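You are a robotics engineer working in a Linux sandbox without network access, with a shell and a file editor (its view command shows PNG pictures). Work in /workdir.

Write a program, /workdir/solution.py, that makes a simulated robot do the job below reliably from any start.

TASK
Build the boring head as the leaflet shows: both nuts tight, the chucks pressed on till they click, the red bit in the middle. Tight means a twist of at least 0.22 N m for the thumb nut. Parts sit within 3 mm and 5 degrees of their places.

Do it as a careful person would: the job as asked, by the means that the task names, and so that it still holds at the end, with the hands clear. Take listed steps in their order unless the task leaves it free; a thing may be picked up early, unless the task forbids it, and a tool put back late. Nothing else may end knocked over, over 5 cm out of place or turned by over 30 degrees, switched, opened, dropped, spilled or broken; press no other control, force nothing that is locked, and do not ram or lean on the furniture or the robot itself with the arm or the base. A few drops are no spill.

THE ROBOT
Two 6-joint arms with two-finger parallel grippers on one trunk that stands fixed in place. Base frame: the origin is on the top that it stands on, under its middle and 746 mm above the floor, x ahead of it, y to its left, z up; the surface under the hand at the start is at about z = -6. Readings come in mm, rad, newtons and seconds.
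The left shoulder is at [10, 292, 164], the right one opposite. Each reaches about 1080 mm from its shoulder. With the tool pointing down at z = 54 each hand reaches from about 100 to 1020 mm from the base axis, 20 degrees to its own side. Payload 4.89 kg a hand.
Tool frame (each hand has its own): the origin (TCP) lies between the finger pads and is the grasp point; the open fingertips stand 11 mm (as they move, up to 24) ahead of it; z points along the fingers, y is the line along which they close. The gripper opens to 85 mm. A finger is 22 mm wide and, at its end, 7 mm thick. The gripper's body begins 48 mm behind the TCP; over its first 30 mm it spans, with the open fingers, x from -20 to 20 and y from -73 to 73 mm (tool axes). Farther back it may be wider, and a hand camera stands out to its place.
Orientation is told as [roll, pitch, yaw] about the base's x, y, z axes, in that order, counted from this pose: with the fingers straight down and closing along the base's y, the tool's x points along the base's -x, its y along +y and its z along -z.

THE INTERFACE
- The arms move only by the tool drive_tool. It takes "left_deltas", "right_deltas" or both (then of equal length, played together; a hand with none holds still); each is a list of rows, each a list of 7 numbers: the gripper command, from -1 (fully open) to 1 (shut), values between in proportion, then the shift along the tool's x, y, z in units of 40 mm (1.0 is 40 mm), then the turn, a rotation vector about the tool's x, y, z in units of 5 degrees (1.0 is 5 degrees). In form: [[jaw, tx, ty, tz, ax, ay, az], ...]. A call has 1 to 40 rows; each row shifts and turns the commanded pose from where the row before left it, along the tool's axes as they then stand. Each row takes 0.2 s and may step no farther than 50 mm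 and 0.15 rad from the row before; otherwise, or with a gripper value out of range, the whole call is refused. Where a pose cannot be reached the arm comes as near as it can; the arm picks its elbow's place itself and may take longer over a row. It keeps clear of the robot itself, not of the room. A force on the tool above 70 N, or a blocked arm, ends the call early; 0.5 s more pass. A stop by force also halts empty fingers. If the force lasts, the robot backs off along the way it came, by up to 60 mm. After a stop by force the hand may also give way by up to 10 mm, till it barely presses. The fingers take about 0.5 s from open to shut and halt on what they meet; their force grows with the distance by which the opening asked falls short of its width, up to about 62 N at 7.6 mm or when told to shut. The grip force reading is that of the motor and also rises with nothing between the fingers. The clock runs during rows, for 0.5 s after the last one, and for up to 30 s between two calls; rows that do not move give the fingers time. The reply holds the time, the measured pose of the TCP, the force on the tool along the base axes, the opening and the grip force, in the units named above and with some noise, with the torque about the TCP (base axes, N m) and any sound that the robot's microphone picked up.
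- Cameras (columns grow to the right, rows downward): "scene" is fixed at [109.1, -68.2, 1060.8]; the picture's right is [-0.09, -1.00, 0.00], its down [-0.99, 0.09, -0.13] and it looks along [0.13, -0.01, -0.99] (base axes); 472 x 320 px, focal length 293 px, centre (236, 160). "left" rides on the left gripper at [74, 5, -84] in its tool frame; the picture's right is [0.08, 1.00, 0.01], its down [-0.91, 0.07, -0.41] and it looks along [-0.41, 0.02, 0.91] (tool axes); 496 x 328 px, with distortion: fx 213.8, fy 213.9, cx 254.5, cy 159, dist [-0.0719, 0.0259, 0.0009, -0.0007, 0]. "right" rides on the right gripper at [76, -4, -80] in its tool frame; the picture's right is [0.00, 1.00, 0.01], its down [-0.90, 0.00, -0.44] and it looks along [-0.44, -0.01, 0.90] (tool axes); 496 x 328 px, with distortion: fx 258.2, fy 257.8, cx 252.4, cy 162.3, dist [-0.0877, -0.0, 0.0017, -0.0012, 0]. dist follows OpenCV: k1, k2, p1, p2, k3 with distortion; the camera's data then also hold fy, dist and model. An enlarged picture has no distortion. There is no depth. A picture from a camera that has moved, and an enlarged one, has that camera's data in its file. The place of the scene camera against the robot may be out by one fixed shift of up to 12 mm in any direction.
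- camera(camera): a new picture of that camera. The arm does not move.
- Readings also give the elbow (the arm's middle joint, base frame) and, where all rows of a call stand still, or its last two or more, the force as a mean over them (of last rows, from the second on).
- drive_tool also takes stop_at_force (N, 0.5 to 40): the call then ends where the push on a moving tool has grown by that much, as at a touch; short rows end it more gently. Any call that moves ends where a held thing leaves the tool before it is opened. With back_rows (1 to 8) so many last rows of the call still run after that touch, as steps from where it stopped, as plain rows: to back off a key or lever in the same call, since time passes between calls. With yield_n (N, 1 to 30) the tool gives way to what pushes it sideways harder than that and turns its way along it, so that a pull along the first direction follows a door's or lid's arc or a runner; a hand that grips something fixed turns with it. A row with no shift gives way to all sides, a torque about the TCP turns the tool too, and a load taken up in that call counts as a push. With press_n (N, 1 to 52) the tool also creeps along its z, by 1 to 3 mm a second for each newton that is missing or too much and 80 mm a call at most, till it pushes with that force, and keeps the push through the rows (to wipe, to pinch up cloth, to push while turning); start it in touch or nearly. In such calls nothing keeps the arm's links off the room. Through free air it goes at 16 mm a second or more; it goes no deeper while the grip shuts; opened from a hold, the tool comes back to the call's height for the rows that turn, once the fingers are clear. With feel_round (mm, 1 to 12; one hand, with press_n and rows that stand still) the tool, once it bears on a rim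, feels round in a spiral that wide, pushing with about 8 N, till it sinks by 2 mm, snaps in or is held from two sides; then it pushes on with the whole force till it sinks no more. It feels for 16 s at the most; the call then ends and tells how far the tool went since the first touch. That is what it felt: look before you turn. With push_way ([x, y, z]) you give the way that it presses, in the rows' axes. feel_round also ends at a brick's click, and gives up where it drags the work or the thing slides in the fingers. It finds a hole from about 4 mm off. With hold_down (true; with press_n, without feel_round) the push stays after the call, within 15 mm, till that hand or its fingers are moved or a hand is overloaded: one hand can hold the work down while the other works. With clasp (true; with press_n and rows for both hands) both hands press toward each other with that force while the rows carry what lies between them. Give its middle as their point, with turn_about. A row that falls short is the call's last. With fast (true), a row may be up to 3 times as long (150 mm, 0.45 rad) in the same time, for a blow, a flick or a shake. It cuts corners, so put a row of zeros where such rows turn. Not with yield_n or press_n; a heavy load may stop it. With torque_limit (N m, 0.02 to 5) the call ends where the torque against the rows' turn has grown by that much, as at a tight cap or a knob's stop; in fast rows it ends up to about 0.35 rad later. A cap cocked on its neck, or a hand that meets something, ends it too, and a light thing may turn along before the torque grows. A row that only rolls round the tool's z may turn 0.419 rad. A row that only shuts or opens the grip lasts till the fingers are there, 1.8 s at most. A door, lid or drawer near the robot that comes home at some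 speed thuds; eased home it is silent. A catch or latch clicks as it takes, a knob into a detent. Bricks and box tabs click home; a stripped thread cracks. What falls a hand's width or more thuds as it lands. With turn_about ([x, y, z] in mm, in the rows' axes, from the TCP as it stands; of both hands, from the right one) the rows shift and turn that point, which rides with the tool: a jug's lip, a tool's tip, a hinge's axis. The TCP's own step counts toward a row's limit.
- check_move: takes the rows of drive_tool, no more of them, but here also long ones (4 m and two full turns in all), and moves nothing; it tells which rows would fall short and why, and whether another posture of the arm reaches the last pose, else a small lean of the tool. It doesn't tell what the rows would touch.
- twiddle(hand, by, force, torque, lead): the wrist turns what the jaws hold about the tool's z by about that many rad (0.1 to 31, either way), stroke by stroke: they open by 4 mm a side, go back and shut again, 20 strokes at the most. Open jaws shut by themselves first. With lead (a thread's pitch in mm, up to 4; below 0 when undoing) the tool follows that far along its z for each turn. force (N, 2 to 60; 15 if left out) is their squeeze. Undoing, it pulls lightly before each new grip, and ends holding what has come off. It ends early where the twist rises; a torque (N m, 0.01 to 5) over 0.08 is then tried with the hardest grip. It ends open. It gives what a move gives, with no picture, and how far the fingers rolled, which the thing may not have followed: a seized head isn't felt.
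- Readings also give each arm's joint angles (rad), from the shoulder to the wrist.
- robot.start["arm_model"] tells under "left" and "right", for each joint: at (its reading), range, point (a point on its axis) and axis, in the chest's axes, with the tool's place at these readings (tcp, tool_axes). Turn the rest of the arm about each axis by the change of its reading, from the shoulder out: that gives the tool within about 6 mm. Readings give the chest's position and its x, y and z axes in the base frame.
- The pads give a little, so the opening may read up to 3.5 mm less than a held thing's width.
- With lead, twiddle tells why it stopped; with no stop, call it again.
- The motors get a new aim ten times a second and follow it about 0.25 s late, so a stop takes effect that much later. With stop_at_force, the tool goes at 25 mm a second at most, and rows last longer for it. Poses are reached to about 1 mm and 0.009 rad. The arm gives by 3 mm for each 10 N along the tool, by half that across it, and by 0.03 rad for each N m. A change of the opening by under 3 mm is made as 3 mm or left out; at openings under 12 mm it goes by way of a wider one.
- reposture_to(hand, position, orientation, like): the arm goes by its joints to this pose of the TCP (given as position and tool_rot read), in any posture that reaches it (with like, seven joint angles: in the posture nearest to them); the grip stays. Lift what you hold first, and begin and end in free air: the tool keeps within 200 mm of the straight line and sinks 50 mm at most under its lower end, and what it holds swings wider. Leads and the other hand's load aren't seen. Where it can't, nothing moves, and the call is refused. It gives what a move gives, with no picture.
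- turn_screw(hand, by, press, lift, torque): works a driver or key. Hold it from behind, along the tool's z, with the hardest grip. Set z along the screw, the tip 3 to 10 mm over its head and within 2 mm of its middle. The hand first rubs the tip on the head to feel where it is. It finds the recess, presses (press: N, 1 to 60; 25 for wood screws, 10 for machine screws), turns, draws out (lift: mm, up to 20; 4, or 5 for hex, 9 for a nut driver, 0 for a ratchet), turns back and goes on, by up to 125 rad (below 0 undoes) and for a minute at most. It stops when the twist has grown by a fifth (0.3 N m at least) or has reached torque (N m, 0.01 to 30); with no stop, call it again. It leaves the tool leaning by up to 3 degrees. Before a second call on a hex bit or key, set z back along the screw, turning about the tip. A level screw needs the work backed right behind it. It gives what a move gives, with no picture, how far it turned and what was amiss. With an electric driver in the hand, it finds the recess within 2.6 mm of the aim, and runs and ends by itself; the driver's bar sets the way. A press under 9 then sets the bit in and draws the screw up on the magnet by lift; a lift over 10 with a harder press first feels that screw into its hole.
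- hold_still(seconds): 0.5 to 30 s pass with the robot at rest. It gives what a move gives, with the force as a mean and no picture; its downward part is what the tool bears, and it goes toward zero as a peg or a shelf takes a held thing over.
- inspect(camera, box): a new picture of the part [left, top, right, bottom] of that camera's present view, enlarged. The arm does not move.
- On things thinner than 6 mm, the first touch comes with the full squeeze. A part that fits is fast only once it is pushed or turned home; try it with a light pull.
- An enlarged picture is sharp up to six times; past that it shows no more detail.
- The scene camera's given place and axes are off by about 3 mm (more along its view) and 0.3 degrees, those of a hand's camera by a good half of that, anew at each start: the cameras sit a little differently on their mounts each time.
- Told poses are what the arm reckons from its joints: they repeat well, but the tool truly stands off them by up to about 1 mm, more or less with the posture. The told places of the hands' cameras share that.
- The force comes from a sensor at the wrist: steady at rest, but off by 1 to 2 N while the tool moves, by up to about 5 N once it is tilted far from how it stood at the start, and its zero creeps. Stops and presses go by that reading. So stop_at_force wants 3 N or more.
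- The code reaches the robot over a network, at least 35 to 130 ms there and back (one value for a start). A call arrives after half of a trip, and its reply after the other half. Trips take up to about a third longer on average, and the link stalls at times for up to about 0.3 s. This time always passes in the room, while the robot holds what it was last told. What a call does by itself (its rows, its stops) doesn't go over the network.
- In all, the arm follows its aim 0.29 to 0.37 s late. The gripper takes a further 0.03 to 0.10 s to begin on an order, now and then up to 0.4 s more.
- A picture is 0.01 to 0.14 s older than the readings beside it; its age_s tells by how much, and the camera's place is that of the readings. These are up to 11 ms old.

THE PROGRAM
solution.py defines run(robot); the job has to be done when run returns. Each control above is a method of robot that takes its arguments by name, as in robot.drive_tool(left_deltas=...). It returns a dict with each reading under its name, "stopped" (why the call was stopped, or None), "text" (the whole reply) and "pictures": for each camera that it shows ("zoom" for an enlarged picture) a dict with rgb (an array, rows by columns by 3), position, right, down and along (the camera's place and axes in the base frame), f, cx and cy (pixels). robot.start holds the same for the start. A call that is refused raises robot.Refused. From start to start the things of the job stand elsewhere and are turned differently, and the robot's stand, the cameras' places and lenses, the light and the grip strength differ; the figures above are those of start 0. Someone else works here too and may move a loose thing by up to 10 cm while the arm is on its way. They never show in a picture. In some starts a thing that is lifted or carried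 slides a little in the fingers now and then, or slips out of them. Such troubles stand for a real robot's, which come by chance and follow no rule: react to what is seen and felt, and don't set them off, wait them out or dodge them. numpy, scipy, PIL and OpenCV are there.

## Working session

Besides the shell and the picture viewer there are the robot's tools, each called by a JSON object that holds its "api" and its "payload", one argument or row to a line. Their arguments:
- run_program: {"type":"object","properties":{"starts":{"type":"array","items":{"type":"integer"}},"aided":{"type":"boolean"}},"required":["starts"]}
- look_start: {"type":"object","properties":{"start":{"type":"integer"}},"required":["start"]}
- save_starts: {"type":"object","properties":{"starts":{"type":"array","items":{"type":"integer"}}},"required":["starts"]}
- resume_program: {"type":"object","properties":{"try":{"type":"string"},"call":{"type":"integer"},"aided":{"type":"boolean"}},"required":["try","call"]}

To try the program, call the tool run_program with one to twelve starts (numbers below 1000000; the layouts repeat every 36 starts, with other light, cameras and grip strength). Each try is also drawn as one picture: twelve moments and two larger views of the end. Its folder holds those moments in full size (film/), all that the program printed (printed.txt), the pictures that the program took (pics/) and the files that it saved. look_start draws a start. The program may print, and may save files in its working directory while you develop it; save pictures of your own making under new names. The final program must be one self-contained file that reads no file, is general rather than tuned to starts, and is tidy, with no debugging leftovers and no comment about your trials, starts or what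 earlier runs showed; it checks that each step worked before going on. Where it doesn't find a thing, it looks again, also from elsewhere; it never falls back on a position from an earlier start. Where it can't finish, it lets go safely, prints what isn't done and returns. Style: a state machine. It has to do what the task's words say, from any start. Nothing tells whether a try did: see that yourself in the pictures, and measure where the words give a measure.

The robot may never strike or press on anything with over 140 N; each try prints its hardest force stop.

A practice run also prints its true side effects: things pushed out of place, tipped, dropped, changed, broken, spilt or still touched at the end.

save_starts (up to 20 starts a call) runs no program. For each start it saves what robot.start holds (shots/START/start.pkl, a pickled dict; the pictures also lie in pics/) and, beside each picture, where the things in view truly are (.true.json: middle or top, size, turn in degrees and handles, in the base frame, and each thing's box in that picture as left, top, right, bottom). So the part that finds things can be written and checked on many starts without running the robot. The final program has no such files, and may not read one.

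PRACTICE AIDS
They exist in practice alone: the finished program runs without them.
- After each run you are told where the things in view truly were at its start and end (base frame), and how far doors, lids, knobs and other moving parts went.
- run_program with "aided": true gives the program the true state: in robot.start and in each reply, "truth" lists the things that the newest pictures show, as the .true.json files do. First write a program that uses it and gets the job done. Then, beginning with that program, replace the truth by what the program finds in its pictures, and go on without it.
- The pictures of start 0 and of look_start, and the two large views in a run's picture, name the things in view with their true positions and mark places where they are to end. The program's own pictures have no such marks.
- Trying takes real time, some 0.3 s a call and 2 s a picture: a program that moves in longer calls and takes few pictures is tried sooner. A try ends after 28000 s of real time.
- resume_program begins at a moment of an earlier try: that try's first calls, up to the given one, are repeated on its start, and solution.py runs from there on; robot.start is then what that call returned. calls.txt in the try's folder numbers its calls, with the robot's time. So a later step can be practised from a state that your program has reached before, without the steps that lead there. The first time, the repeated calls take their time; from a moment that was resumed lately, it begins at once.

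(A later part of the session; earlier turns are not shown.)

```bash
cd /workdir && ls -la . src tools runs && wc -l src/*.py && cat src/00_head.py src/10_geometry.py src/20_models.py src/22_tables.py
```

```text
.:
total 116
drwxr-xr-x 10 agent agent  4096 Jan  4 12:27 .
drwxr-xr-x 22 root  root   4096 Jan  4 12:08 ..
drwxr-xr-x  2 agent agent  4096 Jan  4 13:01 exp
drwxr-xr-x  2 agent agent  4096 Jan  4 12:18 out
drwxr-xr-x  2 agent agent  4096 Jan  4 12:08 pics
drwxr-xr-x 22 agent agent  4096 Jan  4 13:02 runs
drwxr-xr-x 31 agent agent  4096 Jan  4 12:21 shots
-rw-r--r--  1 agent agent 76309 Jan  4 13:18 solution.py
drwxr-xr-x  2 agent agent  4096 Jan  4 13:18 src
drwxr-xr-x  3 agent agent  4096 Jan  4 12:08 start0
drwxr-xr-x  2 agent agent  4096 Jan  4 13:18 tools

runs:
total 88
drwxr-xr-x 22 agent agent 4096 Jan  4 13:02 .
drwxr-xr-x 10 agent agent 4096 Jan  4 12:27 ..
drwxr-xr-x  4 agent agent 4096 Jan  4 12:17 002_start0
drwxr-xr-x  4 agent agent 4096 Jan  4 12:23 004_start0
drwxr-xr-x  4 agent agent 4096 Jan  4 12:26 005_start0
drwxr-xr-x  4 agent agent 4096 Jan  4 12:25 005_start36
drwxr-xr-x  4 agent agent 4096 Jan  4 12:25 005_start72
drwxr-xr-x  4 agent agent 4096 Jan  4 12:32 006_start0
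drwxr-xr-x  4 agent agent 4096 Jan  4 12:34 007_start0
drwxr-xr-x  4 agent agent 4096 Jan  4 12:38 008_start0
drwxr-xr-x  4 agent agent 4096 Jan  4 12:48 009_start0
drwxr-xr-x  4 agent agent 4096 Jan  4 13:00 010_start0
drwxr-xr-x  4 agent agent 4096 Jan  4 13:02 011_start14
drwxr-xr-x  4 agent agent 4096 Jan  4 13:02 011_start15
drwxr-xr-x  4 agent agent 4096 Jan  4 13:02 011_start17
drwxr-xr-x  4 agent agent 4096 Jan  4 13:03 011_start18
drwxr-xr-x  4 agent agent 4096 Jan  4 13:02 011_start19
drwxr-xr-x  4 agent agent 4096 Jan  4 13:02 011_start4
drwxr-xr-x  4 agent agent 4096 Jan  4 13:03 011_start7
drwxr-xr-x  4 agent agent 4096 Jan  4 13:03 011_start73
drwxr-xr-x  4 agent agent 4096 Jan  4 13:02 011_start8
drwxr-xr-x  4 agent agent 4096 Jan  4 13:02 011_start9

src:
total 100
drwxr-xr-x  2 agent agent  4096 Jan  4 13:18 .
drwxr-xr-x 10 agent agent  4096 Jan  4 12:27 ..
-rw-r--r--  1 agent agent   489 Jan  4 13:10 00_head.py
-rw-r--r--  1 agent agent  8925 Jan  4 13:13 10_geometry.py
-rw-r--r--  1 agent agent  3958 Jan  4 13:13 20_models.py
-rw-r--r--  1 agent agent  2586 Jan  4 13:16 22_tables.py
-rw-r--r--  1 agent agent  4083 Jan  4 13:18 25_robot.py
-rw-r--r--  1 agent agent 12616 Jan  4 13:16 30_vision.py
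-rw-r--r--  1 agent agent  7221 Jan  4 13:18 35_scene.py
-rw-r--r--  1 agent agent  5901 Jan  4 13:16 40_arm.py
-rw-r--r--  1 agent agent 10673 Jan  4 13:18 50_planning.py
-rw-r--r--  1 agent agent 15770 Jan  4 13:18 60_job.py
-rw-r--r--  1 agent agent  4087 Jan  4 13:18 90_dev.py

tools:
total 80
drwxr-xr-x  2 agent agent 4096 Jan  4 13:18 .
drwxr-xr-x 10 agent agent 4096 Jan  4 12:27 ..
-rw-r--r--  1 agent agent  159 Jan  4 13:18 build.sh
-rw-r--r--  1 agent agent 1889 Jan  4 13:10 env.py
-rw-r--r--  1 agent agent  260 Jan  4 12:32 last.sh
-rw-r--r--  1 agent agent  386 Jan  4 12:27 m1.py
-rw-r--r--  1 agent agent 3461 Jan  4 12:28 m2.py
-rw-r--r--  1 agent agent 3174 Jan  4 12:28 m3.py
-rw-r--r--  1 agent agent  844 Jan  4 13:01 m4.py
-rw-r--r--  1 agent agent 1309 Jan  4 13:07 m5.py
-rw-r--r--  1 agent agent 2037 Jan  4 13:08 m6.py
-rw-r--r--  1 agent agent 4665 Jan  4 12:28 measure.py
-rw-r--r--  1 agent agent 2839 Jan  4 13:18 mock.py
-rw-r--r--  1 agent agent  773 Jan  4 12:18 mont.py
-rw-r--r--  1 agent agent  402 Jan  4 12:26 showlog.py
-rw-r--r--  1 agent agent  324 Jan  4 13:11 sub.py
-rw-r--r--  1 agent agent 1732 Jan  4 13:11 t1.py
-rw-r--r--  1 agent agent  822 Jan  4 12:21 truth.py
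-rw-r--r--  1 agent agent  392 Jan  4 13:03 v11.py
   17 src/00_head.py
  245 src/10_geometry.py
   75 src/20_models.py
   59 src/22_tables.py
   77 src/25_robot.py
  239 src/30_vision.py
  137 src/35_scene.py
  130 src/40_arm.py
  189 src/50_planning.py
  337 src/60_job.py
   61 src/90_dev.py
 1566 total
"""Builds the three-spindle boring head.

The hand cameras find each part by fitting its model to the edges in their pictures.
A state machine then fetches the parts in the leaflet's order, seats each by touch and
checks it before it goes on. Lengths are in mm, angles in rad and forces in N.
"""

from enum import Enum, auto
from functools import lru_cache
from itertools import islice, product
from typing import NamedTuple

import cv2
import numpy as np
from numpy.linalg import norm


# ---------------------------------------------------------------- geometry

X, Y, Z = np.eye(3)
DEG = np.pi / 180
TEETH = 16
TOOTH = 2 * np.pi / TEETH


def unit(v):
    v = np.asarray(v, float)
    return v / np.maximum(norm(v, axis=-1, keepdims=True), 1e-9)


def turn(axis, angle=1.0):
    return cv2.Rodrigues(np.asarray(axis, float) * angle)[0]


def rotvec(R):
    return cv2.Rodrigues(R)[0].ravel()


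def cross(a, b):
    return np.array([a[1] * b[2] - a[2] * b[1], a[2] * b[0] - a[0] * b[2], a[0] * b[1] - a[1] * b[0]])


def angle_between(a, b):
    return float(np.arctan2(norm(cross(a, b)), a @ b))


def swing(a, b):
    """The least rotation that takes direction a to direction b."""
    return turn(unit(cross(a, b)), angle_between(a, b))


def wrap(a, period=2 * np.pi):
    return (a + period / 2) % period - period / 2


def heading(v):
    return float(np.arctan2(v[1], v[0]))


def ramp(value, low, high):
    return np.clip((value - low) / (high - low), 0, 1)


def circle(radius, z=0.0, count=8):
    t = np.arange(count) * 2 * np.pi / count
    return np.c_[radius * np.cos(t), radius * np.sin(t), np.full(count, z)]


def attitude(yaw, tilt=0.0):
    return turn(Z, yaw) @ turn(Y, tilt)


def tool_axes(yaw, pitch=0.0, roll=0.0):
    """Fingers down, leant sideways by roll, about the closing line by pitch, then turned by yaw."""
    return attitude(yaw, pitch) @ turn(X, roll) @ np.diag([-1.0, 1.0, -1.0])


class Pose:
    def __init__(self, p=(0, 0, 0), R=np.eye(3)):
        self.p, self.R = np.array(p, float), np.array(R, float)

    def __mul__(self, other):
        return Pose(self.p + self.R @ other.p, self.R @ other.R)

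    def inv(self):
        return Pose(-self.R.T @ self.p, self.R.T)

    def out(self, points):
        return np.asarray(points, float) @ self.R.T + self.p

    def into(self, points):
        return (np.asarray(points, float) - self.p) @ self.R

    def shifted(self, d):
        return Pose(self.p + d, self.R)

    def steps_to(self, goal, shift, twist):
        """Poses along the straight way to the goal, no farther apart than shift and twist."""
        d, r = goal.p - self.p, rotvec(goal.R @ self.R.T)
        count = int(max(norm(d) / shift, norm(r) / twist)) + 1
        return [Pose(self.p + d * k / count, turn(r, k / count) @ self.R) for k in range(1, count + 1)]

    @property
    def z(self):
        return self.R[:, 2]

    @property
    def tilt(self):
        return angle_between(self.z, Z)

    @property
    def yaw(self):
        return heading(self.R[:, 0])


def dotted(lines):
    """Rows of point and tangent along straight lines."""
    rows = [np.zeros((0, 6))]
    for start, end in np.array(lines, float):
        length = norm(end - start)
        count = int(min(length / 1.5, 16 + length / 15))
        if count:
            points = start + np.outer((np.arange(count) + 0.5) / count, end - start)
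            rows.append(np.hstack([points, np.broadcast_to((end - start) / length, points.shape)]))
    return np.vstack(rows)


class Solid(NamedTuple):
    """An upright box (half sizes a, b), tube or gear (radius a); without height, a line on a face."""
    form: str
    a: float
    b: float
    z0: float
    z1: float
    x: float = 0.0
    y: float = 0.0

    @property
    def middle(self):
        return np.array([self.x, self.y, (self.z0 + self.z1) / 2])

    @property
    def half(self):
        return np.array([self.a, self.b, (self.z1 - self.z0) / 2])

    def distance(self, points):
        x, y, z = np.abs(points - self.middle).T
        across = [x - self.a, y - self.b] if self.form == "box" else [np.hypot(x, y) - self.a]
        gaps = np.array(across + [z - self.half[2]])
        return norm(np.maximum(gaps, 0), axis=0) + np.minimum(gaps.max(0), 0)

    def hides(self, points, eye, grow):
        o, d = points - self.middle, eye - points + 1e-9
        half = self.half * ([0.85, 0.85, 1] if self.form == "gear" else 1) + grow
        near, far = (-o - half * np.sign(d)) / d, (-o + half * np.sign(d)) / d
        if self.form != "box":
            a, b = (d[:, :2] ** 2).sum(1), (o[:, :2] * d[:, :2]).sum(1)
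            root = np.sqrt(np.maximum(b * b - a * ((o[:, :2] ** 2).sum(1) - half[0] ** 2), 0))
            near[:, :2], far[:, :2] = ((-b - root) / a)[:, None], ((-b + root) / a)[:, None]
        return np.maximum(near.max(1), 0) < np.minimum(far.min(1), 1)

    @lru_cache(None)
    def creases(self):
        """Rows of point and tangent along the sharp edges."""
        centre, levels = np.array([self.x, self.y, 0.0]), {self.z0, self.z1}
        if self.form == "tube":
            radial = circle(1, count=int(np.clip(4 * self.a, 12, 48)))
            return np.vstack([np.c_[centre + self.a * radial + Z * z, np.cross(Z, radial)] for z in levels])
        if self.form == "gear":
            teeth = [turn(Z, (k + 0.5) * TOOTH) for k in range(TEETH)]
            tooth = [([0.775 * self.a, side * 0.086 * self.a, z], [self.a, side * 0.035 * self.a, z])
                     for side in (-1, 1) for z in levels] + [([self.a, 0, self.z0 + 1.5], [self.a, 0, self.z1 - 1.5])]
            return dotted(np.concatenate([np.array(tooth) @ R.T for R in teeth]))
        corners = centre + self.half * [[-1, -1, 0], [1, -1, 0], [1, 1, 0], [-1, 1, 0]]
        return dotted([(corners[k] + Z * z, corners[k - 1] + Z * z) for k in range(4) for z in levels]
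                      + [(c + Z * self.z0, c + Z * self.z1) for c in corners])

    def outline(self, eye):
        """The sharp edges and, of a tube, the two sides as the eye sees them."""
        rows, centre = self.creases(), np.array([self.x, self.y, 0.0])
        away = norm((eye - centre)[:2])
        if self.form == "gear":
            return rows[np.abs(rows[:, 2] - (self.z0 if eye[2] > self.middle[2] else self.z1)) > 0.1]
        if self.form == "tube" and self.z1 > self.z0 and away > 1.2 * self.a:
            sides = [centre + turn(Z, heading(eye - centre) + s * np.arccos(self.a / away))[:, 0] * self.a for s in (-1, 1)]
            return np.vstack([rows, dotted([(c + Z * self.z0, c + Z * self.z1) for c in sides])])
        return rows

    def surface(self, step):
        """Points all over the faces."""
        ticks = [np.linspace(-1, 1, int(2 * h / step) + 2) for h in self.half]
        points = np.stack(np.meshgrid(*ticks), -1).reshape(-1, 3)
        points = points[np.abs(points).max(1) == 1]
        if self.form != "box":
            points[:, :2] = unit(points[:, :2]) * np.abs(points[:, :2]).max(1, keepdims=True)
        return self.middle + points * self.half


def box(length, width, z0, z1=None, x=0.0, y=0.0):
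    return Solid("box", length / 2, width / 2, z0, z0 if z1 is None else z1, x, y)


def tube(diameter, z0, z1=None, x=0.0, y=0.0):
    return Solid("tube", diameter / 2, diameter / 2, z0, z0 if z1 is None else z1, x, y)


@lru_cache(1024)
def bounds(solids):
    """The middle and the half sizes of a box around the solids."""
    low = np.min([s.middle - s.half for s in solids], axis=0)
    high = np.max([s.middle + s.half for s in solids], axis=0)
    return (low + high) / 2, (high - low) / 2


class Body:
    """Solids at a pose."""

    def __init__(self, pose, solids, scale=1.0):
        self.pose, self.solids, self.scale = pose, tuple(solids), scale
        self.filled = [s for s in solids if s.z1 > s.z0]

    def out(self, points):
        return self.pose.out(np.asarray(points) * self.scale)

    def into(self, points):
        return self.pose.into(points) / self.scale

    @property
    def middle(self):
        return self.out(bounds(self.solids)[0])

    @property
    def radius(self):
        return norm(bounds(self.solids)[1]) * self.scale

    @property
    def height(self):
        return max(s.z1 for s in self.solids) * self.scale

    def surface(self, step):
        return self.out(np.vstack([s.surface(step) for s in self.filled]))

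    def distance(self, points, limit=30.0):
        """How far each point lies from the body; all beyond the limit count as far away."""
        local, (middle, half) = self.into(points), bounds(self.solids)
        near = (np.abs(local - middle) - half).max(1) * self.scale < limit
        result = np.full(len(local), 999.0)
        if near.any():
            result[near] = np.min([s.distance(local[near]) for s in self.filled], axis=0) * self.scale
        return result

    def hides(self, points, eye, grow=-0.25):
        """Which of the points the body hides from the eye."""
        rays, toward = points - eye, self.middle - eye
        share = np.clip(rays @ toward / (rays ** 2).sum(1), 0, 1)
        hidden = norm(toward - rays * share[:, None], axis=1) < self.radius + 2 * abs(grow)
        if hidden.any():
            local, local_eye = self.into(points[hidden]), self.into(eye)
            hidden[hidden] = np.any([s.hides(local, local_eye, grow) for s in self.filled], axis=0)
        return hidden


# ---------------------------------------------------------------- the things of the job

SPINDLES_AT, STUDS_AT = (-40, 0, 40), (-88, 88)
BITS_AT, RIBS_AT = (-90, -50, -10), (40, 85)


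class Kind:
    """A sort of thing at its nominal size, with its foot at the origin and its axis along z.

    paint is the colour that it shows at the mark's points and as far as spread around them.
    rests are the tilts at which it can lie, the handiest first.
    period is the turn about its axis after which it looks the same, 0 for a round thing.
    """

    def __init__(self, name, solids, paint, mark, spread, rests=(0,), period=0.0):
        self.name, self.solids, self.paint, self.spread, self.period = name, tuple(solids), paint, spread, period
        self.mark, self.rests = np.array(mark, float), np.array(rests) * DEG
        self.large = solids[0].form == "box"


def bit_kind(name, paint):
    solids = [tube(10, 0, 24), tube(10, 24, 30), tube(7.4, 30, 62), tube(7.8, 62, 66), tube(2, 66, 70)]
    return Kind(name, solids, paint, [Z * z for z in range(28, 56, 4)], 6, (0, 91))


def wood_kind(name, details):
    mark = list(product(range(-96, 97, 16), (-15, 15), [20]))
    return Kind(name, [box(220, 60, 0, 20)] + details, "wood", mark, 16, period=2 * np.pi)


HOUSING = Kind("housing",
               [box(260, 90, 0, 6), box(200, 56, 6, 30)] + [tube(26.8, 30, x=x) for x in SPINDLES_AT]
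               + [tube(8, 30, 79, x) for x in STUDS_AT] + [tube(6, 80, x=x) for x in STUDS_AT],
               "dark", [(x, y, 6) for x in range(-120, 121, 12) for y in range(-36, 37, 12) if abs(x) > 100 or abs(y) > 28],
               9, period=np.pi)
COVER = Kind("cover",
             [box(200, 56, 0, 30)] + [tube(d, 30, x=x) for x in SPINDLES_AT for d in (10.9, 16.6)]
             + [tube(8.7, 30, x=x) for x in STUDS_AT],
             "yellow", np.vstack([circle(6.9, 30) + X * x for x in SPINDLES_AT]), 4, period=np.pi)
RACK = wood_kind("rack", [box(6, 40, 20, 27, x) for x in RIBS_AT] + [tube(10.6, 20, x=x) for x in BITS_AT])
STAND = wood_kind("stand", [tube(10.6, 20, x=x) for x in (-75, 0, 75)])
LEAFLET = Kind("leaflet",
               [box(300, 420, -1, 0, -150), box(63.4, 183, 0, None, -45.5, 99.5), box(39.5, 141, 0, None, -45.5, 99.5)]
               + [tube(14.5, 0, None, -45.5, 99.5 + 0.705 * y) for y in SPINDLES_AT],
               "dark", list(product((-20, -45, -71), range(20, 181, 20), [0])), 16, (60,), 2 * np.pi)
BEARING = Kind("bearing", [tube(26, 0, 12)] + [tube(d, z) for d in (10.4, 13.8, 22.4) for z in (0, 12)],
               "red", circle(9, 12), 4, (0, 90))
SPINDLE = Kind("spindle",
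               [tube(10, 1.5, 11.4), Solid("gear", 22.2, 22.2, 11.4, 19.4), tube(10, 19.4, 61.5), tube(7, 0), tube(7, 63)],
               "yellow", circle(16, 15.4), 5, (0, 37, 113), TOOTH)
WASHER = Kind("washer", [tube(22, 0, 4), tube(8.9, 0), tube(8.9, 4)], "edgy", circle(11, 4), 7, (0, 20, 37))
NUT = Kind("nut", [tube(16, 0, 6), tube(29.3, 6, 16), tube(8.7, 0), tube(8.7, 16)],
           "dark", circle(9, 12), 6, (0, 90, 180))
CHUCK = Kind("chuck", [tube(21, 0, 14), tube(18, 14, 46), tube(10.4, 0), tube(10.4, 46)],
             "dark", circle(5, 7), 4, (0, 93, 180))
RED_BIT, BLACK_BIT = bit_kind("red bit", "red"), bit_kind("black bit", "dark")


class Thing(Body):
    """A thing of some kind where it is believed to be; score tells how well the pictures bore that out."""

    def __init__(self, kind, pose, scale):
        super().__init__(pose, kind.solids, scale)
        self.kind, self.score = kind, 0.0

    def at(self, pose):
        return Thing(self.kind, pose, self.scale)

    def resting(self, point):
        """Turned as it is, with its mark over the point and its lowest edge at the point's height."""
        shift = point - self.out(self.kind.mark.mean(0))
        shift[2] = point[2] - min(self.out(s.creases()[:, :3])[:, 2].min() for s in self.solids)
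        return self.at(self.pose.shifted(shift))


class Grip(NamedTuple):
    """A way to hold a part, in its nominal measures.

    The fingers point at its axis at a height, leant from it by so many degrees, and end beyond it.
    They may stand aside along the tool's x, be rolled about its z, and feel on for what lies under the part.
    """
    width: float
    height: float
    lean: float = 0
    beyond: float = 0
    cost: float = 0
    aside: float = 0
    roll: float = 0
    feel: float = 0


BIT_GRIPS = [Grip(7.6, 38), Grip(7.6, 42, 20, 4, 4), Grip(7.6, 44, 45, -6.3, 8, feel=2), Grip(10, 26, 90, 3.4, 10, feel=2)]
GRIPS = {
    BEARING: [Grip(26, 5), Grip(26, 7.6, cost=3), Grip(26, 4.5, 15, cost=5), Grip(26, 7, 30, cost=7),
              Grip(26, 9.2, 45, cost=9)],
    SPINDLE: [Grip(10, 30), Grip(10, 44, cost=2), Grip(10, 38, 15, 4, 3), Grip(10, 42, 30, 6, 5),
              Grip(10, 45, 45, 6, 7), Grip(10, 44, 75, 2, 9)],
    COVER: [Grip(56, 8), Grip(56, 8, cost=3, aside=20), Grip(56, 22, cost=4), Grip(56, 12, 20, cost=5)],
    WASHER: [Grip(22, 1.1, feel=2), Grip(22, 1.1, cost=3, aside=6, feel=2), Grip(22, 3.6, 15, cost=6, feel=2)],
    NUT: [Grip(29.3, 6), Grip(29.3, 9.5, cost=3), Grip(29.3, 7, 15, cost=4), Grip(29.3, 8, 30, cost=6),
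          Grip(29.3, 10, 45, cost=8), Grip(29.3, 12, 135, cost=8)],
    CHUCK: [Grip(18, 20), Grip(18, 24, 20, 2, 3), Grip(18, 24, 46, -0.5, 4), Grip(18, 30, 90, 7, 8),
            Grip(18, 28, 65, 3, 9), Grip(18, 30, 90, 2.2, 10), Grip(18, 34, 115, 3, 10), Grip(18, 32, 135, -1, 11),
            Grip(46, 23, 90, 7, 11, roll=90), Grip(46, 23, 90, 7, 12, aside=6, roll=90)],
    RED_BIT: BIT_GRIPS,
    BLACK_BIT: BIT_GRIPS,
}


class Seat(NamedTuple):
    """A part's place: x along the housing, and the nominal heights of its foot over the housing's foot.

    At entry it meets what it goes on, below caught it can only be on it, and at home it is seated.
    push is the force with which it is pressed home from above.
    """
    kind: Kind
    x: float
    entry: float
    caught: float
    home: float
    push: float = 0


SEATS = ([Seat(BEARING, x, 30, 27.5, 24, 52) for x in SPINDLES_AT]
         + [Seat(SPINDLE, x, 36, 29, 24.6, 30) for x in SPINDLES_AT]
         + [Seat(COVER, 0, 87.6, 33, 30)]
         + [Seat(WASHER, x, 80, 65, 60) for x in STUDS_AT]
         + [Seat(NUT, x, 80, 76.5, 64) for x in STUDS_AT]
         + [Seat(CHUCK, x, 87.6, 76, 65.6, 52) for x in SPINDLES_AT]
         + [Seat(RED_BIT if x == 0 else BLACK_BIT, x, 111.6, 94, 91.6) for x in SPINDLES_AT])
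BLOCK_TOP, RACK_HOLE_FLOOR = 30.0, 5.0
THREAD_PITCH, NUT_TORQUE = 1.25, 0.32
```

```bash
cd /workdir && cat src/25_robot.py src/30_vision.py
```

```text
# ---------------------------------------------------------------- the robot's shape

UPPER_ARM, FOREARM, WRIST_ASIDE, WRIST_LINK, TOOL_LENGTH = 425.0, 392.0, 133.9, 100.0, 242.0
JOINT_LOW = np.array([-2.85, -1.55, 0.25, -1.05, 0.3, -2.95])
JOINT_HIGH = np.array([2.85, 1.85, 2.74, 4.65, 2.8, 2.95])
WIDE_OPEN = 85.0
TRUNK = [Body(Pose(), [tube(114, -12, 20), tube(100, 20, 80), box(180, 66, 76, 130, -21, -5)]),
         Body(Pose([10, 0, 120], turn(Y, -20 * DEG)), [box(60, 44, 0, 700)]),
         *(Body(Pose([60, y, 0]), [box(200, 200, -12, 1), tube(150, 0, 100), tube(124, 100, 240)]) for y in (-420, 420))]


def fingertip(opening):
    """How far the fingertips stand ahead of the TCP."""
    return float(np.interp(opening, [0, 10, 25, 40, 55, 70, 85], [23.8, 24, 23.8, 22.3, 19.9, 16, 10.7]))


def finger_solids(opening):
    """The fingers in the tool's frame: the four solids of their ends first, then links and palm."""
    tip, inner, outer = fingertip(opening), opening / 2, 63 + opening / 8.5
    pieces = [(22, inner, inner + 7, tip - 6, tip), (22, inner, inner + 13, tip - 38, tip - 6),
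              (38, inner + 2, inner + 34, tip - 62, tip - 38), (40, inner + 2, outer, -85, tip - 62)]
    return [box(width, y1 - y0, z0, z1, 0, side * (y0 + y1) / 2)
            for width, y0, y1, z0, z1 in pieces for side in (-1, 1)] + [box(40, 80, -85, -48)]


def link_body(start, end, radius):
    return Body(Pose(start, swing(Z, end - start)), [tube(2 * radius, 0, round(norm(end - start)))])


class Linkage:
    """The kinematics of the arm on one side: 1 is left, -1 is right."""

    def __init__(self, side):
        self.side, self.shoulder = side, np.array([60.0, 420.0 * side, 164.0])

    def plane(self, q1):
        """The level directions along the arm and toward the side on which its wrist sits."""
        c, s = np.cos(q1), np.sin(q1)
        return np.array([c, -self.side * s, 0]), np.array([-s, -self.side * c, 0])

    def chain(self, q):
        ahead, aside = self.plane(q[0])
        upper, fore, link = (ahead * np.sin(a) + Z * np.cos(a) for a in np.cumsum([q[1], q[2], np.pi / 2 - q[3]]))
        elbow = self.shoulder + UPPER_ARM * upper
        return aside, elbow, elbow + FOREARM * fore, link

    def tool_at(self, q):
        aside, _, wrist, link = self.chain(q)
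        z = self.side * cross(link, aside) * np.sin(q[4]) + aside * np.cos(q[4])
        x = turn(z, -self.side * q[5]) @ -link
        return Pose(wrist + WRIST_ASIDE * aside + WRIST_LINK * link + TOOL_LENGTH * z, np.c_[x, cross(z, x), z])

    def links(self, q):
        """Start, end and radius of each link, from the shoulder out."""
        aside, elbow, wrist, link = self.chain(q)
        second = wrist + WRIST_ASIDE * aside
        return [(self.shoulder, self.shoulder + 212 * aside, 64), (self.shoulder + 138 * aside, elbow + 138 * aside, 58),
                (elbow - 50 * aside, elbow + 212 * aside, 64), (elbow, wrist, 48),
                (wrist - 60 * aside, second, 42), (second - 60 * link, second + WRIST_LINK * link, 42)]

    def joints(self, pose, leeway=0.0):
        """The joint angles for a pose of the tool, or None where it is out of reach."""
        d = pose.p - TOOL_LENGTH * pose.z - self.shoulder
        if norm(d[:2]) < WRIST_ASIDE + 40:
            return None
        q1 = wrap(-self.side * heading(d) - np.arcsin(WRIST_ASIDE / norm(d[:2])))
        ahead, aside = self.plane(q1)
        link = self.side * unit(cross(aside, pose.z))
        out, up = (d - WRIST_LINK * link) @ ahead, (d - WRIST_LINK * link)[2]
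        q3 = np.arccos(np.clip((out ** 2 + up ** 2 - UPPER_ARM ** 2 - FOREARM ** 2) / (2 * UPPER_ARM * FOREARM), -1, 1))
        q2 = np.arctan2(out, up) - np.arctan2(FOREARM * np.sin(q3), UPPER_ARM + FOREARM * np.cos(q3))
        q4 = q2 + q3 + np.arctan2(link[2], link @ ahead)
        q6 = -self.side * np.arctan2(link @ pose.R[:, 1], -link @ pose.R[:, 0])
        q = np.array([q1, q2, q3, q4, angle_between(pose.z, aside), q6])
        return q if np.all((JOINT_LOW - leeway < q) & (q < JOINT_HIGH + leeway)) else None


# ---------------------------------------------------------------- seeing

FAINT_EDGE = 0.2
MOUNT_SLACK = (2.0, 2.0, 0.5, 0.004, 0.004, 0.004)


def slack(shift=(8, 8, 1), twist=(0, 0, 10), scale=0.0):
    """How far a fit may be expected to shift (mm), turn (degrees) and scale a thing."""
    return np.r_[shift, np.array(twist) * DEG, scale]


def sample(image, pixels, mode=cv2.INTER_LINEAR):
    """The image's values at a two-dimensional array of pixels."""
    return cv2.remap(image, np.clip(pixels, -9, 9999).astype(np.float32), None, mode)


def camera_pose(picture):
    return Pose(picture["position"], np.c_[picture["right"], picture["down"], picture["along"]])


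class View:
    """An enlarged picture of a hand camera; blockers are the robot's parts as they then stood."""

    def __init__(self, picture, arm, blockers):
        self.arm, self.tool_axes, self.blockers = arm, arm.pose.R, blockers
        self.told = camera_pose(picture)
        self.f, self.centre = picture["f"], np.array([picture["cx"], picture["cy"]]) - 0.5
        self.rgb = np.asarray(picture["rgb"], np.float32) + 10
        self.size = np.array(self.rgb.shape[1::-1])
        self.maps = {}

    @property
    def camera(self):
        shift, twist = self.arm.mount.reshape(2, 3) @ self.tool_axes.T
        return Pose(self.told.p + shift + self.arm.offset, turn(twist) @ self.told.R)

    def project(self, points):
        local = self.camera.into(points)
        return local[..., :2] / np.maximum(local[..., 2:], 1) * self.f + self.centre

    def pixels_per_mm(self, point):
        return self.f / max(self.camera.into(point)[2], 30)

    def shows(self, points, bodies=()):
        """Which points lie in the picture with nothing known before them."""
        pixels, eye = self.project(points), self.camera.p
        shown = np.all((pixels > 2) & (pixels < self.size - 3), axis=1)
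        for body, grow in [(b, -0.25) for b in bodies] + [(b, 0.7) for b in self.blockers]:
            if shown.any():
                shown[shown] = ~body.hides(points[shown], eye, grow)
        return shown

    def edge_map(self, blur):
        """Per pixel, the contrast's direction as a doubled angle, and its strength."""
        blur = 0.8 * 1.5 ** round(np.log(max(blur / 0.8, 1)) / np.log(1.5))
        if blur not in self.maps:
            gy, gx = np.gradient(cv2.GaussianBlur(np.sqrt(self.rgb), (0, 0), blur) * float(np.hypot(blur, 1)), axis=(0, 1))
            self.maps[blur] = np.dstack([m.sum(2) for m in (gx * gx - gy * gy, 2 * gx * gy, gx * gx + gy * gy)])
        return self.maps[blur]

    def paint_map(self, paint):
        """Per pixel, how well its colour, taken against that of the light table top, suits the paint."""
        if paint not in self.maps:
            tone = np.log(cv2.GaussianBlur(self.rgb, (0, 0), 0.8))
            some = tone[::4, ::4].reshape(-1, 3)
            tone -= np.median(some[some.min(1) >= np.percentile(some.min(1), 70)], axis=0)
            red, yellow = tone[..., 0] - tone[..., 1], tone[..., 1] - tone[..., 2]
            self.maps.update(red=ramp(red - 0.6 * np.maximum(yellow, 0), 0.06, 0.3),
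                             yellow=ramp(yellow - np.maximum(red - 0.3, 0), 0.1, 0.6),
                             wood=ramp(red + yellow, 0.12, 0.35),
                             dark=ramp(-tone.mean(2) - red - yellow, 0.2, 0.8),
                             edgy=ramp(np.sqrt(self.edge_map(0.8)[..., 2]), FAINT_EDGE, 3 * FAINT_EDGE))
        return self.maps[paint]

    def outline(self, thing, others=()):
        """The points of a thing's edges that should show, and the edges' normals in the picture."""
        eye = thing.into(self.camera.p)
        rows = np.vstack([solid.outline(eye) for solid in thing.solids])
        rows = rows[np.abs((unit(rows[:, :3] - eye) * rows[:, 3:]).sum(1)) < 0.985]
        rows = rows[self.shows(thing.out(rows[:, :3]), [thing, *others])]
        points = thing.out(rows[:, :3])
        along = unit(self.project(thing.out(rows[:, :3] + 0.01 * rows[:, 3:])) - self.project(points))
        return points, np.c_[-along[:, 1], along[:, 0]]

    def contrast(self, pixels, normals, blur):
        """For a row of pixels per normal: the contrast along it, and how much that is like an edge."""
        a, b, whole = np.moveaxis(sample(self.edge_map(blur), pixels, cv2.INTER_CUBIC), -1, 0)
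        nx, ny = normals.T[..., None]
        along = (nx * nx - ny * ny) * a + 2 * nx * ny * b
        return np.sqrt(np.maximum(along, 0)), np.clip(along / (np.abs(whole) + FAINT_EDGE ** 2), -1, 1)

    def edges_near(self, points, normals, reach):
        """Along each normal: how many pixels away edges lie, and how clear they are."""
        step = max(0.5, reach / 16)
        ticks = np.arange(-17, 18) * step
        contrast, clear = self.contrast(self.project(points)[:, None] + ticks[:, None] * normals[:, None], normals, step)
        before, here, after = contrast[:, :-2], contrast[:, 1:-1], contrast[:, 2:]
        peak = (here > before) & (here >= after)
        offsets = ticks[1:-1] + peak * step * (before - after) / np.minimum(2 * (before - 2 * here + after), -1e-6)
        return offsets, peak * np.maximum(clear[:, 1:-1], 0)

    def leverage(self, thing, points, normals, axes):
        """How the edges move in the picture with the thing's pose and scale and with the camera's mount."""
        camera = self.camera
        local = camera.into(points)
        slope = np.c_[normals, -(normals * local[:, :2]).sum(1) / local[:, 2]] * (self.f / local[:, 2:]) @ camera.R.T
        lever = points - thing.middle
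        return np.c_[slope @ axes, np.cross(lever, slope) @ axes, (slope * (points - thing.pose.p)).sum(1),
                     -slope @ self.tool_axes, np.cross(slope, points - camera.p) @ self.tool_axes]


def views_of(body, views):
    """The views in whose frame some of the body may lie."""
    return [v for v in views if np.all(np.abs(v.project(body.middle) - v.size / 2)
                                       < v.size / 2 + 0.8 * body.radius * v.pixels_per_mm(body.middle))]


def fit(thing, views, freedom, reaches, others=(), axes=np.eye(3), arm=None):
    """Moves a thing till its edges lie on those of the pictures, looking as far as each reach in turn.

    With an arm given, the mount of that arm's camera is corrected as well.
    """
    freedom = np.r_[freedom, MOUNT_SLACK if arm else np.zeros(6)]
    moved, views = np.zeros(13), views_of(thing, views)
    for reach in reaches:
        terms = []
        for view in views:
            points, normals = view.outline(thing, others)
            if len(points):
                zoom, each = view.pixels_per_mm(thing.middle), np.ones(len(points))
                terms.append((view.leverage(thing, points, normals, axes) * freedom,
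                              *view.edges_near(points, normals, reach * zoom), zoom * each))
        if not terms:
            break
        leverage, offsets, clear, zoom = (np.concatenate(column) for column in zip(*terms))
        step = np.zeros(13)
        for spread in np.geomspace(reach / 2, reach / 6, 10):
            miss = (offsets - (leverage @ step)[:, None]) / np.maximum(spread * zoom, 0.8)[:, None]
            weights = clear * np.exp(-0.5 * miss ** 2)
            total = weights.sum(1) + 1e-9
            trust = total / (total + 0.3) / ((0.8 * zoom) ** 2 + 2)
            step = np.linalg.solve(leverage.T @ (leverage * trust[:, None]) + np.eye(13),
                                   leverage.T @ (trust * (weights * offsets).sum(1) / total) - moved)
        moved += step
        step *= freedom
        twist, middle = turn(axes @ step[3:6]), thing.middle
        thing.pose = Pose(middle + axes @ step[:3] + twist @ (thing.pose.p - middle), twist @ thing.pose.R)
        thing.scale *= 1 + step[6]
        if arm:
            arm.mount = arm.mount + step[7:]
    thing.score = likeness(thing, views, others)
    return thing


def painted(thing, views, others=()):
    """How well the pictures show the thing's paint at its mark, from 0 to 1."""
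    mark = thing.out(thing.kind.mark)
    values = [value for v in views
              for value in sample(v.paint_map(thing.kind.paint), v.project(mark)[None])[0][v.shows(mark, others)]]
    return float(np.mean(values)) if values else 0.5


def likeness(thing, views, others=()):
    """The share of a thing's edges that the pictures show in place, lowered where its colour is missing."""
    found, count = 0.0, 0
    for view in views:
        points, normals = view.outline(thing, others)
        if len(points):
            offsets, clear = view.edges_near(points, normals, 0)
            tolerance = np.hypot(0.45 * view.pixels_per_mm(thing.middle), 1.0)
            found += (clear * np.exp(-0.5 * (offsets / tolerance) ** 2)).max(1).sum()
            count += len(points)
    return found / max(count + 10, 0.2 * sum(len(s.creases()) for s in thing.solids)) * (0.5 + 0.5 * ramp(painted(thing, views, others), 0.05, 0.4))


def sweep(things, views, reach):
    """Shifts each of some guesses at one place over the table to where its edges suit the pictures best."""
    ticks = np.linspace(-reach, reach, 15)
    shifts = np.array(list(product(ticks, ticks, [0])))
    for thing in things:
        edges, paint, count = np.zeros(len(shifts)), np.zeros(len(shifts)), 15
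        mark = thing.out(thing.kind.mark)
        for view in views:
            points, normals = (rows[::2] for rows in view.outline(thing))
            if len(points):
                moves = view.project(mark.mean(0) + shifts) - view.project(mark.mean(0))
                blur = reach / 14 * view.pixels_per_mm(mark[0])
                edges += view.contrast(view.project(points)[:, None] + moves, normals, blur)[1].sum(0)
                paint += sample(view.paint_map(thing.kind.paint), view.project(mark)[:, None] + moves).mean(0) * len(points)
                count += len(points)
        scores = (edges + 0.3 * paint) / count
        thing.pose, thing.score = thing.pose.shifted(shifts[scores.argmax()]), scores.max()
    return sorted(things, key=lambda thing: -thing.score)


class Chart:
    """The views laid out over the table top and over the large things that stand on it."""

    CELL = 3.0
    GRID = np.stack(np.meshgrid(np.arange(-90, 760, CELL), np.arange(-690, 690, CELL), [0.0]), -1)[:, :, 0]

    def __init__(self, views, scene):
        self.views, self.points = views, self.GRID.copy()
        flat = self.points.reshape(-1, 3)
        flat[:, 2] = scene.ground(flat)
        self.shown = [v.shows(flat + 12 * Z, scene.large).reshape(scene.top.shape) & scene.top for v in views]

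    def paint(self, paint, height=0.0):
        layers = [sample(v.paint_map(paint), v.project(self.points + height * Z)) * shown
                  for v, shown in zip(self.views, self.shown)]
        return sum(layers) / np.maximum(sum(self.shown), 1)

    def table_top(self):
        """The cells inside the largest area of plain light colour."""
        plain = (self.paint("dark") + self.paint("wood") < 0.5) & np.any(self.shown, axis=0)
        plain = cv2.erode(plain.astype(np.uint8), np.ones((5, 5)))
        areas = cv2.findContours(plain, cv2.RETR_EXTERNAL, cv2.CHAIN_APPROX_SIMPLE)[0]
        return cv2.fillConvexPoly(plain * 0, cv2.convexHull(max(areas, key=cv2.contourArea)), 1) > 0

    def patches(self, kind, scale):
        """Places and headings at which the kind's paint stands out, the clearest first."""
        mark = scale * kind.mark @ attitude(0, kind.rests[0]).T
        paint, height = self.paint(kind.paint, mark[:, 2].mean()), mark[:, 2].mean()
        mark = (mark - mark.mean(0))[:, :2] / self.CELL
        size = int(norm(mark, axis=1).max() + kind.spread / self.CELL + 5)
        cells = np.stack(np.meshgrid(*2 * [np.arange(-size, size + 1)]), -1)
        yaws = np.arange(0, 180, 4 if kind.large else 180) * DEG
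        responses = []
        for yaw in yaws:
            beyond = norm((cells @ turn(Z, yaw)[:2, :2])[:, :, None] - mark, axis=3).min(2) - kind.spread / self.CELL
            inside, around = ramp(beyond, 0.5, -0.5), ramp(beyond, 0, 1) * ramp(beyond, 4, 3)
            responses.append(cv2.filter2D(paint, -1, inside / inside.sum() - around / around.sum()))
        best, turned = np.max(responses, axis=0), np.argmax(responses, axis=0)
        while best.max() > 0.05:
            row, column = np.unravel_index(best.argmax(), best.shape)
            yield self.points[row, column] + height * Z, yaws[turned[row, column]]
            cv2.circle(best, (int(column), int(row)), min(size - 3, 12), 0, -1)
```

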